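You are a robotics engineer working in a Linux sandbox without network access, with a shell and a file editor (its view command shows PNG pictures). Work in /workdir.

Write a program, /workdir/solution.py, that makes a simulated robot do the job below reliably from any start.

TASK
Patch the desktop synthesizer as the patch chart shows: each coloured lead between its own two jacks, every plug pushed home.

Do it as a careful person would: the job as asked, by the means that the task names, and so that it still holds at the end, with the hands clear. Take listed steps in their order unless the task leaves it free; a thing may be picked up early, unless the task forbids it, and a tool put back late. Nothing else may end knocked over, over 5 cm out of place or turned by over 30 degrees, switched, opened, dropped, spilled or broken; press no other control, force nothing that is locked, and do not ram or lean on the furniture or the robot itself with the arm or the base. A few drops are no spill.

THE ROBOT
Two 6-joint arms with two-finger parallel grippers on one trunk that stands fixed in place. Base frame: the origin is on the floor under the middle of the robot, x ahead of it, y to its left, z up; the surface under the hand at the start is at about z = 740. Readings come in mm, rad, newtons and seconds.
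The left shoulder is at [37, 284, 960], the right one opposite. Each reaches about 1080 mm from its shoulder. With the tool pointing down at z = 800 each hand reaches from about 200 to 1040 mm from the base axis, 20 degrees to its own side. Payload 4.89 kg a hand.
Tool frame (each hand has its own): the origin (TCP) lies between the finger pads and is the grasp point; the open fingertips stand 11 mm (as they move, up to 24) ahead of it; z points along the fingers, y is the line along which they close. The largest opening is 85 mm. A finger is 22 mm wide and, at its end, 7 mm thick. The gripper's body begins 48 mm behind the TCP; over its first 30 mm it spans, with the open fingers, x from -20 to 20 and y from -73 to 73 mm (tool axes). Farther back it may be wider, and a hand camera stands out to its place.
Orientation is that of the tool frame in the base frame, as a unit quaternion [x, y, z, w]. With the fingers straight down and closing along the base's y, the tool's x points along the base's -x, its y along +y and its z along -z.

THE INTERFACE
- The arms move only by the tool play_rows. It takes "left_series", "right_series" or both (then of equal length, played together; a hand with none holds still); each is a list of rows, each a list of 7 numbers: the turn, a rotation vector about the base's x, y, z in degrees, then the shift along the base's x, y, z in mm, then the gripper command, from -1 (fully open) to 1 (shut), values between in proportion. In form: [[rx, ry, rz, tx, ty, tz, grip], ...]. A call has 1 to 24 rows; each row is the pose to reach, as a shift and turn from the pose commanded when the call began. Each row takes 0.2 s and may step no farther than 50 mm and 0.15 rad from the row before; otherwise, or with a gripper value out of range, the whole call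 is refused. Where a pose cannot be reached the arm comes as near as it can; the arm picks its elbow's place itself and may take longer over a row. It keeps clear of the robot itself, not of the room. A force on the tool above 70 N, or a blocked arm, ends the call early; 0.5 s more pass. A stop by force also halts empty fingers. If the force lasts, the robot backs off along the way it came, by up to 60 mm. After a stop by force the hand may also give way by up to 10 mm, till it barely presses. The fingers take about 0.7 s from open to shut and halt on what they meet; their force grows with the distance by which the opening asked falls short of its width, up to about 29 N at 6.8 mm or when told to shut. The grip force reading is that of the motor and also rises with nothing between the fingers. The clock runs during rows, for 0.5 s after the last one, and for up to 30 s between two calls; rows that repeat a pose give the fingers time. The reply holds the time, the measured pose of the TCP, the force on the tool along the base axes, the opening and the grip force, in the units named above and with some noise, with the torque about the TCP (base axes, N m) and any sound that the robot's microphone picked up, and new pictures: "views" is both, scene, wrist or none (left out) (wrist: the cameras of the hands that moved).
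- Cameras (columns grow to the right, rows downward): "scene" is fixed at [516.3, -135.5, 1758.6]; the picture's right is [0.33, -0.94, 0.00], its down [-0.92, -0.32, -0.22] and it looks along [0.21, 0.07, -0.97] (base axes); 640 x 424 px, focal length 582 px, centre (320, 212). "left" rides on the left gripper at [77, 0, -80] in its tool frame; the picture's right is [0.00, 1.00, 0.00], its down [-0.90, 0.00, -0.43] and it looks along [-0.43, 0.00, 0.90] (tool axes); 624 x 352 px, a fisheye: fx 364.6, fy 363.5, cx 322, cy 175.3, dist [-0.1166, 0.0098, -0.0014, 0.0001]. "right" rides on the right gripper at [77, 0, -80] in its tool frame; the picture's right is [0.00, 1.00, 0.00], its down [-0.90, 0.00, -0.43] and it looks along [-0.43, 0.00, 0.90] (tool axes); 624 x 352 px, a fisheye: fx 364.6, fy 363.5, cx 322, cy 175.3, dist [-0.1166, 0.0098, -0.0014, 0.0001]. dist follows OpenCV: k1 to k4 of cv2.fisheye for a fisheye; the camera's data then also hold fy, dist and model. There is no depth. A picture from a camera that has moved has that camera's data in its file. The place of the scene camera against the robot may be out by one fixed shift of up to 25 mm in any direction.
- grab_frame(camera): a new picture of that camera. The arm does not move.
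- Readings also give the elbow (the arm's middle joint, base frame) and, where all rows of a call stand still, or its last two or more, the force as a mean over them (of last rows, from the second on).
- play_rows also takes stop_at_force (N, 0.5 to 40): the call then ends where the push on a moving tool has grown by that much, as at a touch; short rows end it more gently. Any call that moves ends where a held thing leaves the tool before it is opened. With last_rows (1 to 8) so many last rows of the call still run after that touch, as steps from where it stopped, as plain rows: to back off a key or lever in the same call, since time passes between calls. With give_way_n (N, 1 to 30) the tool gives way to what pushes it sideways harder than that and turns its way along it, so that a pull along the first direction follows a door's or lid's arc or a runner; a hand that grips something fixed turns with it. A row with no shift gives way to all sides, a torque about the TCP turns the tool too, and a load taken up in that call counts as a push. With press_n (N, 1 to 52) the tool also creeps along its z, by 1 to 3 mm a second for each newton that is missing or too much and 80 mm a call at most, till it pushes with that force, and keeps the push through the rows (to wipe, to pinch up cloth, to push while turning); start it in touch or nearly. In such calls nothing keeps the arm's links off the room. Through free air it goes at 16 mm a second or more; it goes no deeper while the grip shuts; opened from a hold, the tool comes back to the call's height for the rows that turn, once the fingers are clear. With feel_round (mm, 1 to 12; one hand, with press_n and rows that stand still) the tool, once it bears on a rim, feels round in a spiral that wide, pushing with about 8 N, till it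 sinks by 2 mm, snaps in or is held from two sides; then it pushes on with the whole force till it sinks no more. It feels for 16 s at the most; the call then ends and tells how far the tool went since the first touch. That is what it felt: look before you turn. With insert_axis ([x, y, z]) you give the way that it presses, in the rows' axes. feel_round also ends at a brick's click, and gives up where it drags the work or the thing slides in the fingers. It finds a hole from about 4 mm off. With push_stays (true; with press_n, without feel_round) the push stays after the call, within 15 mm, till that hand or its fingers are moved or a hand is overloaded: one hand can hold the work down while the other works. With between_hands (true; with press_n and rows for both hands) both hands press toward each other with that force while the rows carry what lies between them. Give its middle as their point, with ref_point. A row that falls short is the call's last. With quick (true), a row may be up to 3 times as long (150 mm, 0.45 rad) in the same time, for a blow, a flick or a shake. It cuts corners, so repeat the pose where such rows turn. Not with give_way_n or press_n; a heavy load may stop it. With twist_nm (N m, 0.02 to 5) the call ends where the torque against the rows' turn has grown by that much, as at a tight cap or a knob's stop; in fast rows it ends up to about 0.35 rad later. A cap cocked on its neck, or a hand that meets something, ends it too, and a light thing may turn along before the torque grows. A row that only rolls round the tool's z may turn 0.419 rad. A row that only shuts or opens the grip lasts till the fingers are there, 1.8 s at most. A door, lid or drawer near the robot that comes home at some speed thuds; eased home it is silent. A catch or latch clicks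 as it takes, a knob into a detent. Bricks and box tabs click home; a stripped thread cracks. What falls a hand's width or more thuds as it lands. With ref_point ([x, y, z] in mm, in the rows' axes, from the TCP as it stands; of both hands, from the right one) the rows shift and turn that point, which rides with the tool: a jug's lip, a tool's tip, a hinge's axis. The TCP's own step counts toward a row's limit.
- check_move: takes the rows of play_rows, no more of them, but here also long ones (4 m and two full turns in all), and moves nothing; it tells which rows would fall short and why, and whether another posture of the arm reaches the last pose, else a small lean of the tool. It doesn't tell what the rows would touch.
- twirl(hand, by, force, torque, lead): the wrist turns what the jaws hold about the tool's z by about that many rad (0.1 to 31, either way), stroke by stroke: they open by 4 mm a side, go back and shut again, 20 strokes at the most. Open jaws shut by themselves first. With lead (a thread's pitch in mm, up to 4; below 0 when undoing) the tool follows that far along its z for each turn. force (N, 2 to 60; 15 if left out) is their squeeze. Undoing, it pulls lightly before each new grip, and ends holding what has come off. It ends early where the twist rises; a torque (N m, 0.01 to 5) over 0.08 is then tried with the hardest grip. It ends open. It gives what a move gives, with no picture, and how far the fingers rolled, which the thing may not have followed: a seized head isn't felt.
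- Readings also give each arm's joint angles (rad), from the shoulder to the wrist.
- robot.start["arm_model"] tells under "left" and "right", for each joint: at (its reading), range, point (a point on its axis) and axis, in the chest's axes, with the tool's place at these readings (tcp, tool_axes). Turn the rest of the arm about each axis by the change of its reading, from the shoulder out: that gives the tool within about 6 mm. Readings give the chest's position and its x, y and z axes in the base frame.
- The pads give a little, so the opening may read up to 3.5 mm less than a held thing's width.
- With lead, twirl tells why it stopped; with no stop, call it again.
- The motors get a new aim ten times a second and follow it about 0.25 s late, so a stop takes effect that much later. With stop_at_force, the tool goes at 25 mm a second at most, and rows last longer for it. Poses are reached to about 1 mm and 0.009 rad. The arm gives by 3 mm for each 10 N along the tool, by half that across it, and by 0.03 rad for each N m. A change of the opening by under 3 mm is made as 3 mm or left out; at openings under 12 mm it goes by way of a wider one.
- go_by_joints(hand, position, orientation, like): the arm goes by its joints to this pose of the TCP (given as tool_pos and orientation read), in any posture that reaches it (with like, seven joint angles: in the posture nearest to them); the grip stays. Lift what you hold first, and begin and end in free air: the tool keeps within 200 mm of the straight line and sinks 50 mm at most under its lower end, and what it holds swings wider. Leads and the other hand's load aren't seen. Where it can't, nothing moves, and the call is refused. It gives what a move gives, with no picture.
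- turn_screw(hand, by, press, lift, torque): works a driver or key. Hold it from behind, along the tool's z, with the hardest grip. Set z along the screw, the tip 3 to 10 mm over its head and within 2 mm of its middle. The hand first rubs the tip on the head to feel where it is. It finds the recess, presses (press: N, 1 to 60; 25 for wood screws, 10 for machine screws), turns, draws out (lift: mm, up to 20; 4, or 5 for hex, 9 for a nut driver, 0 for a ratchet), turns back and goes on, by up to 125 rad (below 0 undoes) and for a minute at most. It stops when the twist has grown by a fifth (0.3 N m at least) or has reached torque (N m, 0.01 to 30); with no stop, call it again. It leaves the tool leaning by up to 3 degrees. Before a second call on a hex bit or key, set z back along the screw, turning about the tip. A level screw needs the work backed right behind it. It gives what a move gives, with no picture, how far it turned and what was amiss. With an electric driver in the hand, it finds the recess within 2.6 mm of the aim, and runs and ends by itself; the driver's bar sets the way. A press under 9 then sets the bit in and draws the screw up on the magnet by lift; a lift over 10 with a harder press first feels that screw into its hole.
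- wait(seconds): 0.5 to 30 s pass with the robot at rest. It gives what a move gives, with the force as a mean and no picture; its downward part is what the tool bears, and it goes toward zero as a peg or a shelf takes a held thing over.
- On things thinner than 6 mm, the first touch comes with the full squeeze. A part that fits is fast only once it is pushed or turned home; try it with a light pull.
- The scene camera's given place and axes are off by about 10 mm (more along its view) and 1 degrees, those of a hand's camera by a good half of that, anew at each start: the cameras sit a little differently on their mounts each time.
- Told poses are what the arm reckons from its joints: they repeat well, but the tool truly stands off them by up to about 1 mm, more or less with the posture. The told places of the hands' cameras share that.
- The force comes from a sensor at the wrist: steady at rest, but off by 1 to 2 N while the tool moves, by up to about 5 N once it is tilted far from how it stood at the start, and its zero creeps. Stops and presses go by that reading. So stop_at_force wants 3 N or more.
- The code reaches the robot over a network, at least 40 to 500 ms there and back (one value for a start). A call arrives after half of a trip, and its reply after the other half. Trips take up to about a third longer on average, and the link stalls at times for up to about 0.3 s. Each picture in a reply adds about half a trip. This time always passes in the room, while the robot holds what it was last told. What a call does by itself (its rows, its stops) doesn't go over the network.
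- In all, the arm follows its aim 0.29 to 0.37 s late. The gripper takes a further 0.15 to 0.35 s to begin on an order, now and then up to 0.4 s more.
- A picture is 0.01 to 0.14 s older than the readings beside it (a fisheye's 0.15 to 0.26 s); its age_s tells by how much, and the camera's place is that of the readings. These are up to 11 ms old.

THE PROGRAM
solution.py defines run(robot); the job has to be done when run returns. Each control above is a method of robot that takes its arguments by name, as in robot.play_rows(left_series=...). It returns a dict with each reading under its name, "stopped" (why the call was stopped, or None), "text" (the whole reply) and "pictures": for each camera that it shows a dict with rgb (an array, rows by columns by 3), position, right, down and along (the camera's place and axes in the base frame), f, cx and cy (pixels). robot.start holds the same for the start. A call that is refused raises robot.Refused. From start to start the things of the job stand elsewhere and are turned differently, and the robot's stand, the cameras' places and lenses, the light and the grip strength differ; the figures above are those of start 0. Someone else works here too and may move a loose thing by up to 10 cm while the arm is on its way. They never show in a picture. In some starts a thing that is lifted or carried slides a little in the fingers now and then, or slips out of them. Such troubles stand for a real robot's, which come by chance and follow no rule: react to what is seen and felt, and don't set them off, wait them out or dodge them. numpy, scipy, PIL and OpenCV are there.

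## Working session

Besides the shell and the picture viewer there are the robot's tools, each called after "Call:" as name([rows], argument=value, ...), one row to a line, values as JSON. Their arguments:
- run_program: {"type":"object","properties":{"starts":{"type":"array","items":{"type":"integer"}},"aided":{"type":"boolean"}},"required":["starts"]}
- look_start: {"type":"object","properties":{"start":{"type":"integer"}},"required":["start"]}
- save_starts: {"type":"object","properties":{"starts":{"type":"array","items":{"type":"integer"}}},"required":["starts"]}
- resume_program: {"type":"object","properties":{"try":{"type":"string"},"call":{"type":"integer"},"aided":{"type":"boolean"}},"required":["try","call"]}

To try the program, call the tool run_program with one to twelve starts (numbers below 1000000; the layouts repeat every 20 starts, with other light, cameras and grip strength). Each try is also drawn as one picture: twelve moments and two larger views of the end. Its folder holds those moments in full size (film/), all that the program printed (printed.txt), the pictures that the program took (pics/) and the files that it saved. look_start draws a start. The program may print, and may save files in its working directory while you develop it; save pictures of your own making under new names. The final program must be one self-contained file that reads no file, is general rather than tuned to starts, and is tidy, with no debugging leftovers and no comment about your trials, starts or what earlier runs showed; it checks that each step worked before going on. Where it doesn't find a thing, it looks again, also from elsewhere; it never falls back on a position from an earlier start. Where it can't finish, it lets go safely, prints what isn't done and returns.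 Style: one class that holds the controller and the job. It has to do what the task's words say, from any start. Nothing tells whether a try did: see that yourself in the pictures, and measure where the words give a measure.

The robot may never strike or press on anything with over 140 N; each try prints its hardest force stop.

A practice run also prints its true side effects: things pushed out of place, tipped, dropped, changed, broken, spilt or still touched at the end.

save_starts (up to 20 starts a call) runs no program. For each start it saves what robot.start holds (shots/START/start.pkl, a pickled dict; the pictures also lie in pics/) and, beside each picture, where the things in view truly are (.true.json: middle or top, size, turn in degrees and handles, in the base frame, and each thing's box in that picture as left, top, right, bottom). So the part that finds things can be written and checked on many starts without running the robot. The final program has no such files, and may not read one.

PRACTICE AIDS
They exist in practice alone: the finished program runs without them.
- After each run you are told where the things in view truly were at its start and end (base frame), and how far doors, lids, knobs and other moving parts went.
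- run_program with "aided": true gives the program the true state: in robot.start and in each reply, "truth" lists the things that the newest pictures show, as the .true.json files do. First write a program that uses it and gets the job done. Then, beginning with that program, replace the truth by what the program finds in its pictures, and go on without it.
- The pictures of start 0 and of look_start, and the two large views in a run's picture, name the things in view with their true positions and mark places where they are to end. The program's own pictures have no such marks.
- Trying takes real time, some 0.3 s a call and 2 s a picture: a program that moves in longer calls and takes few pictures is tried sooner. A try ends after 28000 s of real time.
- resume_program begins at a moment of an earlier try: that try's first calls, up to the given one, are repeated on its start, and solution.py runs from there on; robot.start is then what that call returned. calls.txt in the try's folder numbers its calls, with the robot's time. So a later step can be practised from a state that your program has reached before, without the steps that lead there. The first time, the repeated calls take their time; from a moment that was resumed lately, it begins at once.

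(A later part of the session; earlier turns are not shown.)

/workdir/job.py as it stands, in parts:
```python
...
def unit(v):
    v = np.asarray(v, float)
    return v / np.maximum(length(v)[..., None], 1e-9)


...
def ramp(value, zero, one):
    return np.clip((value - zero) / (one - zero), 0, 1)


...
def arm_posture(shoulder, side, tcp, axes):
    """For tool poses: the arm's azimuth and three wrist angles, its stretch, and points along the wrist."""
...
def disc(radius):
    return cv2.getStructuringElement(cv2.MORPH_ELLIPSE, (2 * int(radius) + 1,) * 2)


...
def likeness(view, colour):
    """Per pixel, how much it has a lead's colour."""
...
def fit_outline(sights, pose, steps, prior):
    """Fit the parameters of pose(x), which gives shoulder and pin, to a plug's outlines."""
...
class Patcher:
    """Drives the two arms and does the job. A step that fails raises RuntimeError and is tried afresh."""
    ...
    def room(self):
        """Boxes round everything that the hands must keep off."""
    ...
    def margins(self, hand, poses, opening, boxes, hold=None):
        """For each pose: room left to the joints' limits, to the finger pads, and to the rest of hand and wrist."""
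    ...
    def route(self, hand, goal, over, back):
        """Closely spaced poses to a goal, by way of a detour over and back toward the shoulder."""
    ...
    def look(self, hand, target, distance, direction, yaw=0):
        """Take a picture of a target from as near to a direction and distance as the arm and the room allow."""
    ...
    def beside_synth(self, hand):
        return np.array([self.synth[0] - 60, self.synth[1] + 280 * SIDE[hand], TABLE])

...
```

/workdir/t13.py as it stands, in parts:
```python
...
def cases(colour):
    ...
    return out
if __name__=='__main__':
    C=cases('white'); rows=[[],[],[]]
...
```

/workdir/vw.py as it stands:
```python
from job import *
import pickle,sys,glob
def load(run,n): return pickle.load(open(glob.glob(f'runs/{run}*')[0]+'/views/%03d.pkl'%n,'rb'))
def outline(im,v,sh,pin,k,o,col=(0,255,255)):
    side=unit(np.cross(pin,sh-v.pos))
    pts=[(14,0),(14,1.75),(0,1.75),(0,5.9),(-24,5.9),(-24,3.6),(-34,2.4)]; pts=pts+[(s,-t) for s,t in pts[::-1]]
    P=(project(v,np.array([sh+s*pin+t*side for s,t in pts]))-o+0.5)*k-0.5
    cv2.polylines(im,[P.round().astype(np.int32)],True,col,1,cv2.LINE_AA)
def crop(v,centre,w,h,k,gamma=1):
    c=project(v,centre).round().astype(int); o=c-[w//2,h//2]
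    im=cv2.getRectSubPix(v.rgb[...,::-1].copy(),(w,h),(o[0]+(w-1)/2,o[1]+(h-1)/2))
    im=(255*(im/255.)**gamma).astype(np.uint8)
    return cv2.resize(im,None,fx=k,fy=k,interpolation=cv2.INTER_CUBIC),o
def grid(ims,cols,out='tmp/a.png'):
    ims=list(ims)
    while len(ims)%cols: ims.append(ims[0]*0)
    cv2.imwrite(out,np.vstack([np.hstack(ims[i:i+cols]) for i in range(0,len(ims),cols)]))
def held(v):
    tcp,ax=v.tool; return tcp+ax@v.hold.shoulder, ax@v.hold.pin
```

View /workdir/tmp/a.png

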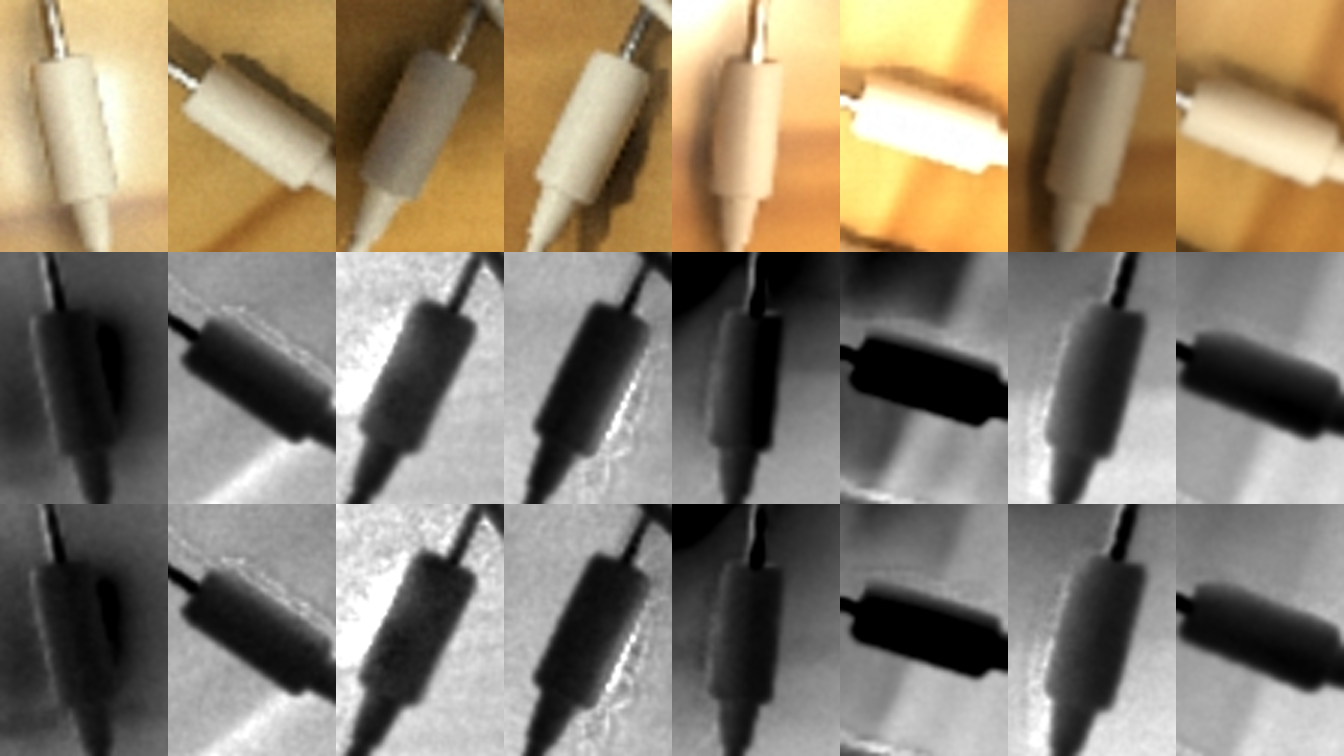

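```bash
cd /workdir && cat > t14.py <<'E'
from t13 import *
def old(v):
    like=likeness(v,'white')
    glare = cv2.morphologyEx((like > 0.3).astype(np.uint8), cv2.MORPH_OPEN, disc(11 * v.scale))
    like[cv2.dilate(glare, disc(4 * v.scale)) > 0] = np.nan
    like[v.fingers>0]=np.nan; return like
def new(v,lo=0.12,hi=0.45,mode='median',win=22):
    bal=np.minimum(cv2.GaussianBlur(v.rgb.astype(np.float32),(0,0),0.6)/v.cast,255)+4
    sat=np.log(bal.max(2)/bal.min(2))
    s8=np.clip(sat*150,0,255).astype(np.uint8)
    if mode=='median': bg=cv2.medianBlur(s8,2*int(win*v.scale)+1)/150
    else: bg=cv2.GaussianBlur(cv2.morphologyEx(cv2.medianBlur(s8,5),cv2.MORPH_CLOSE,disc(9*v.scale)),(0,0),2)/150
    like=ramp((bg-sat)/np.maximum(bg-0.1,0.1),lo,hi)*ramp(bal[...,2]/np.percentile(bal[...,0],85),0.1,0.2)
    like=like.astype(np.float32)
    like[(bg<0.25)|(v.fingers>0)]=np.nan
    return like
def free(sights,c,pin):
    def f(x):
        d=unit(pin+x[3:]); return c+x[:3]+12*d,d
    return fit_outline(sights,f,[0.4]*3+[0.02]*3,lambda x:[*0.02*x[:3],x[3:]@pin])
if __name__=='__main__':
  C=cases('white')
  for name,fn in (('old',old),('med',new),('med.2.6',lambda v:new(v,.2,.6)),('close',lambda v:new(v,mode='c')),('close.2.6',lambda v:new(v,.2,.6,mode='c'))):
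    R=[]
    for run,n,vs,c,pin,t in C:
        p=free([(v,fn(v)) for v in vs],c,pin); e=p.shoulder-10*p.pin-t['centre']
        R.append([e@p.pin,np.cross(p.pin,e)[2],e[2],np.degrees(np.arcsin(p.pin[2]))+(90-t['tilt']),p.score*100,p.scores.min()*100])
    R=np.array(R); print(name); print(R.T[2:].round(0).astype(int))
  rows=[[],[],[]]
  for run,n,vs,c,pin,t in C[:1]+C[2:3]+C[4:5]+C[7:8]:
    for v in vs:
        rows[0].append(crop(v,c,80,90,2)[0])
        for row,m in ((rows[1],new(v)),(rows[2],new(v,mode='c'))):
            rgb=np.repeat((np.nan_to_num(m)*255).astype(np.uint8)[...,None],3,2); rgb[np.isnan(m)]=(0,0,120)
            row.append(crop(SimpleNamespace(**{**vars(v),'rgb':rgb}),c,80,90,2)[0])
  grid(sum(rows,[]),8)
E
python3 t14.py
```

```text
old
[[ 3  4  2  2  2  3  2  2  2  1]
 [ 5  7  2  1  5  5  4  2  2  1]
 [73 73 68 81 74 76 80 70 66 80]
 [42 71 55 74 71 70 77 54 51 73]]
med
[[ 3  3  2  1  1  1  1  1  1  2]
 [ 5  7  0  1  4  2  2  2  2  2]
 [76 80 91 91 85 89 88 90 90 90]
 [63 70 89 90 83 84 83 87 86 87]]
med.2.6
[[ 3  3  2  2  2  1  1  2  1  2]
 [ 5  7  1  2  4  2  2  3  2  2]
 [78 79 90 91 87 88 87 88 87 88]
 [69 71 88 89 82 81 80 84 81 87]]
close
[[ 3  3  2  1  2  2  2  1  1  1]
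 [ 4  6  0  1  5  4  4  1  2  2]
 [82 79 90 88 78 84 84 90 90 89]
 [67 70 89 86 75 80 80 89 88 88]]
close.2.6
[[ 3  3  2  1  2  2  2  1  1  2]
 [ 5  6  0  1  4  4  4  2  2  2]
 [84 80 91 91 83 86 85 89 89 88]
 [71 70 90 88 78 79 78 86 84 87]]
```

View /workdir/tmp/a.png

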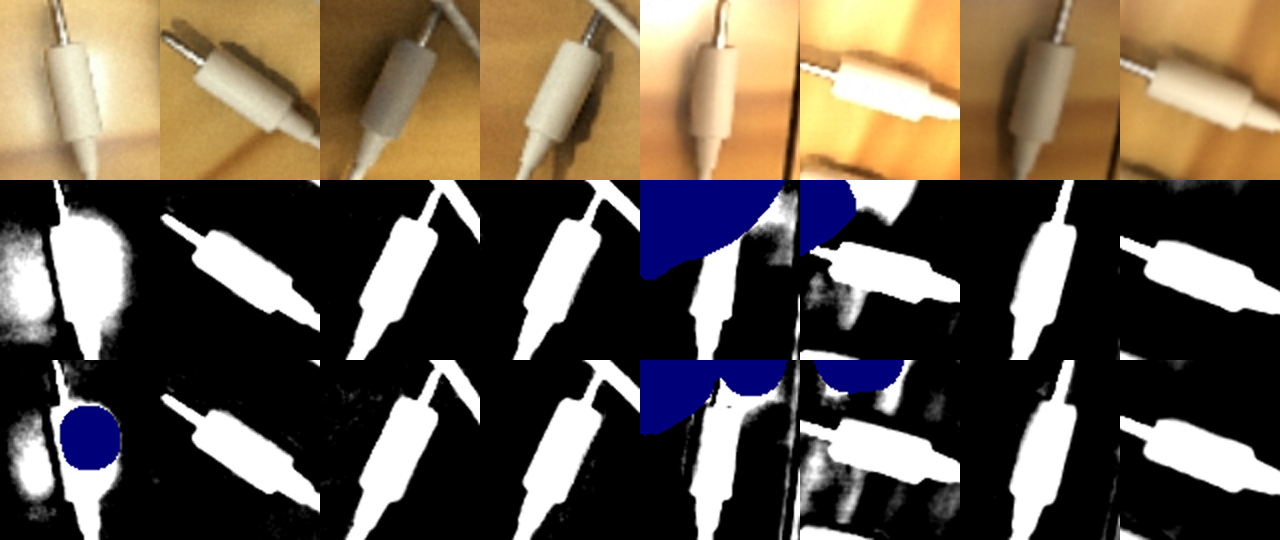

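```bash
cd /workdir && grep -B3 -h "no free way" runs/011_*/notes.txt | cut -c1-160 | head -30; cat > t15.py <<'E'
from vw import *
import re
class R: pass
def fake(run,n):
    v=load(run,n); k=int(run.split('start')[1])%20
    r=R(); r.start=pickle.load(open(f'shots/{k}/start.pkl','rb')); p=Patcher(r)
    p.synth,p.chart,p.plugged=v.synth,v.chart,v.plugged; p.aim[v.hand]=v.tool
    return p,v
if __name__=='__main__':
    p,v=fake('011_start2',88); print(v.hand,v.tool[0],p.synth,p.chart)
    print(arm_posture(p.shoulder['left'],1,v.tool[0][None],v.tool[1][None])[:2])
    def play(hand,rows,**k): p.aim[hand]=rows[-1]; print('ok',rows[-1][0].round())
    p.play=play; p.view=lambda *a:None; p.take_over=lambda h:None
    t=p.travel
    def trav(hand,goal,**k):
        print('goal',goal[0].round(),[x.round() for x in arm_posture(p.shoulder['left'],1,goal[0][None],goal[1][None])[:2]])
        for over,back in ((0,0),(110,0),(110,150)):
            print([x.round().astype(int) for x in p.margins(hand,p.route(hand,goal,over,back)[::8],85,p.room())])
        t(hand,goal,**k)
    p.travel=trav
    for d in ([-0.1,-0.3,1],[-0.3,0.45,0.85]): p.look('left',p.beside_synth('left'),330,d)
E
python3 t15.py 2>&1 | tail -20 | cut -c1-250
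```

```text
[139|382|v87]   press [-2.02  0.23  0.  ] 21.00 tip [ -1.49   0.41 -13.19] force [-0.33  1.63 18.81] True
[140|383|v88]     held truth blu true-est [ 1.88  1.04 -0.84] tilt 1 yaw 107.00 est tilt 0.4 open 11.50
[142|387|v88] ==== plug_one green
[142|387|v88] TROUBLE the left hand has no free way
left [531.7 167.2 817.9] [629.10626584  56.02779732 789.13026326   9.47716756] [7.97013061e+02 4.86943037e+01 5.09733146e-01]
(array([[-24.18084474, -40.3113422 ,  23.34543771,  25.08682088]]), array([316.28737599]))
goal [583. 272. 958.] [array([[-7., 22., 12., 14.]]), array([592.])]
[array([16, 25, 42, 46, 47, 48, 49, 50, 51, 53, 54]), array([ 13,  24,  36,  48,  61,  74,  88, 102, 115, 128, 142]), array([ 25,  37,  49,  62,  75,  89, 103, 117, 130, 140, 150])]
[array([16, 20, 44, 45, 47, 48, 50, 51, 52, 54, 54]), array([ 13, 113, 210, 257, 255, 254, 251, 248, 224, 182, 142]), array([ 25, 125, 222, 271, 269, 269, 266, 262, 237, 192, 150])]
[array([16, 20, 32, 46, 48, 49, 50, 51, 52, 54, 54]), array([ 13, 113, 211, 264, 270, 272, 266, 258, 232, 182, 142]), array([ 25, 125, 226, 280, 286, 286, 280, 271, 245, 192, 150])]
ok [583. 272. 958.]
goal [535. 436. 941.] [array([[ 27.,  19., -17., -41.]]), array([471.])]
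[array([54, 57, 60, 63, 64, 63, 60, 57, 55, 52, 49]), array([142, 146, 152, 159, 168, 153, 137, 122, 108,  93,  80]), array([150, 157, 164, 171, 167, 150, 134, 118, 104,  91,  80])]
[array([54, 54, 58, 61, 64, 63, 60, 56, 52, 49, 49]), array([142, 182, 232, 263, 251, 236, 223, 211, 178, 122,  80]), array([150, 192, 243, 246, 225, 204, 187, 173, 161, 128,  80])]
[array([54, 54, 57, 60, 63, 64, 62, 58, 53, 49, 49]), array([142, 182, 240, 253, 237, 225, 216, 208, 177, 122,  80]), array([150, 192, 252, 264, 247, 235, 225, 217, 184, 128,  80])]
ok [535. 436. 941.]
```

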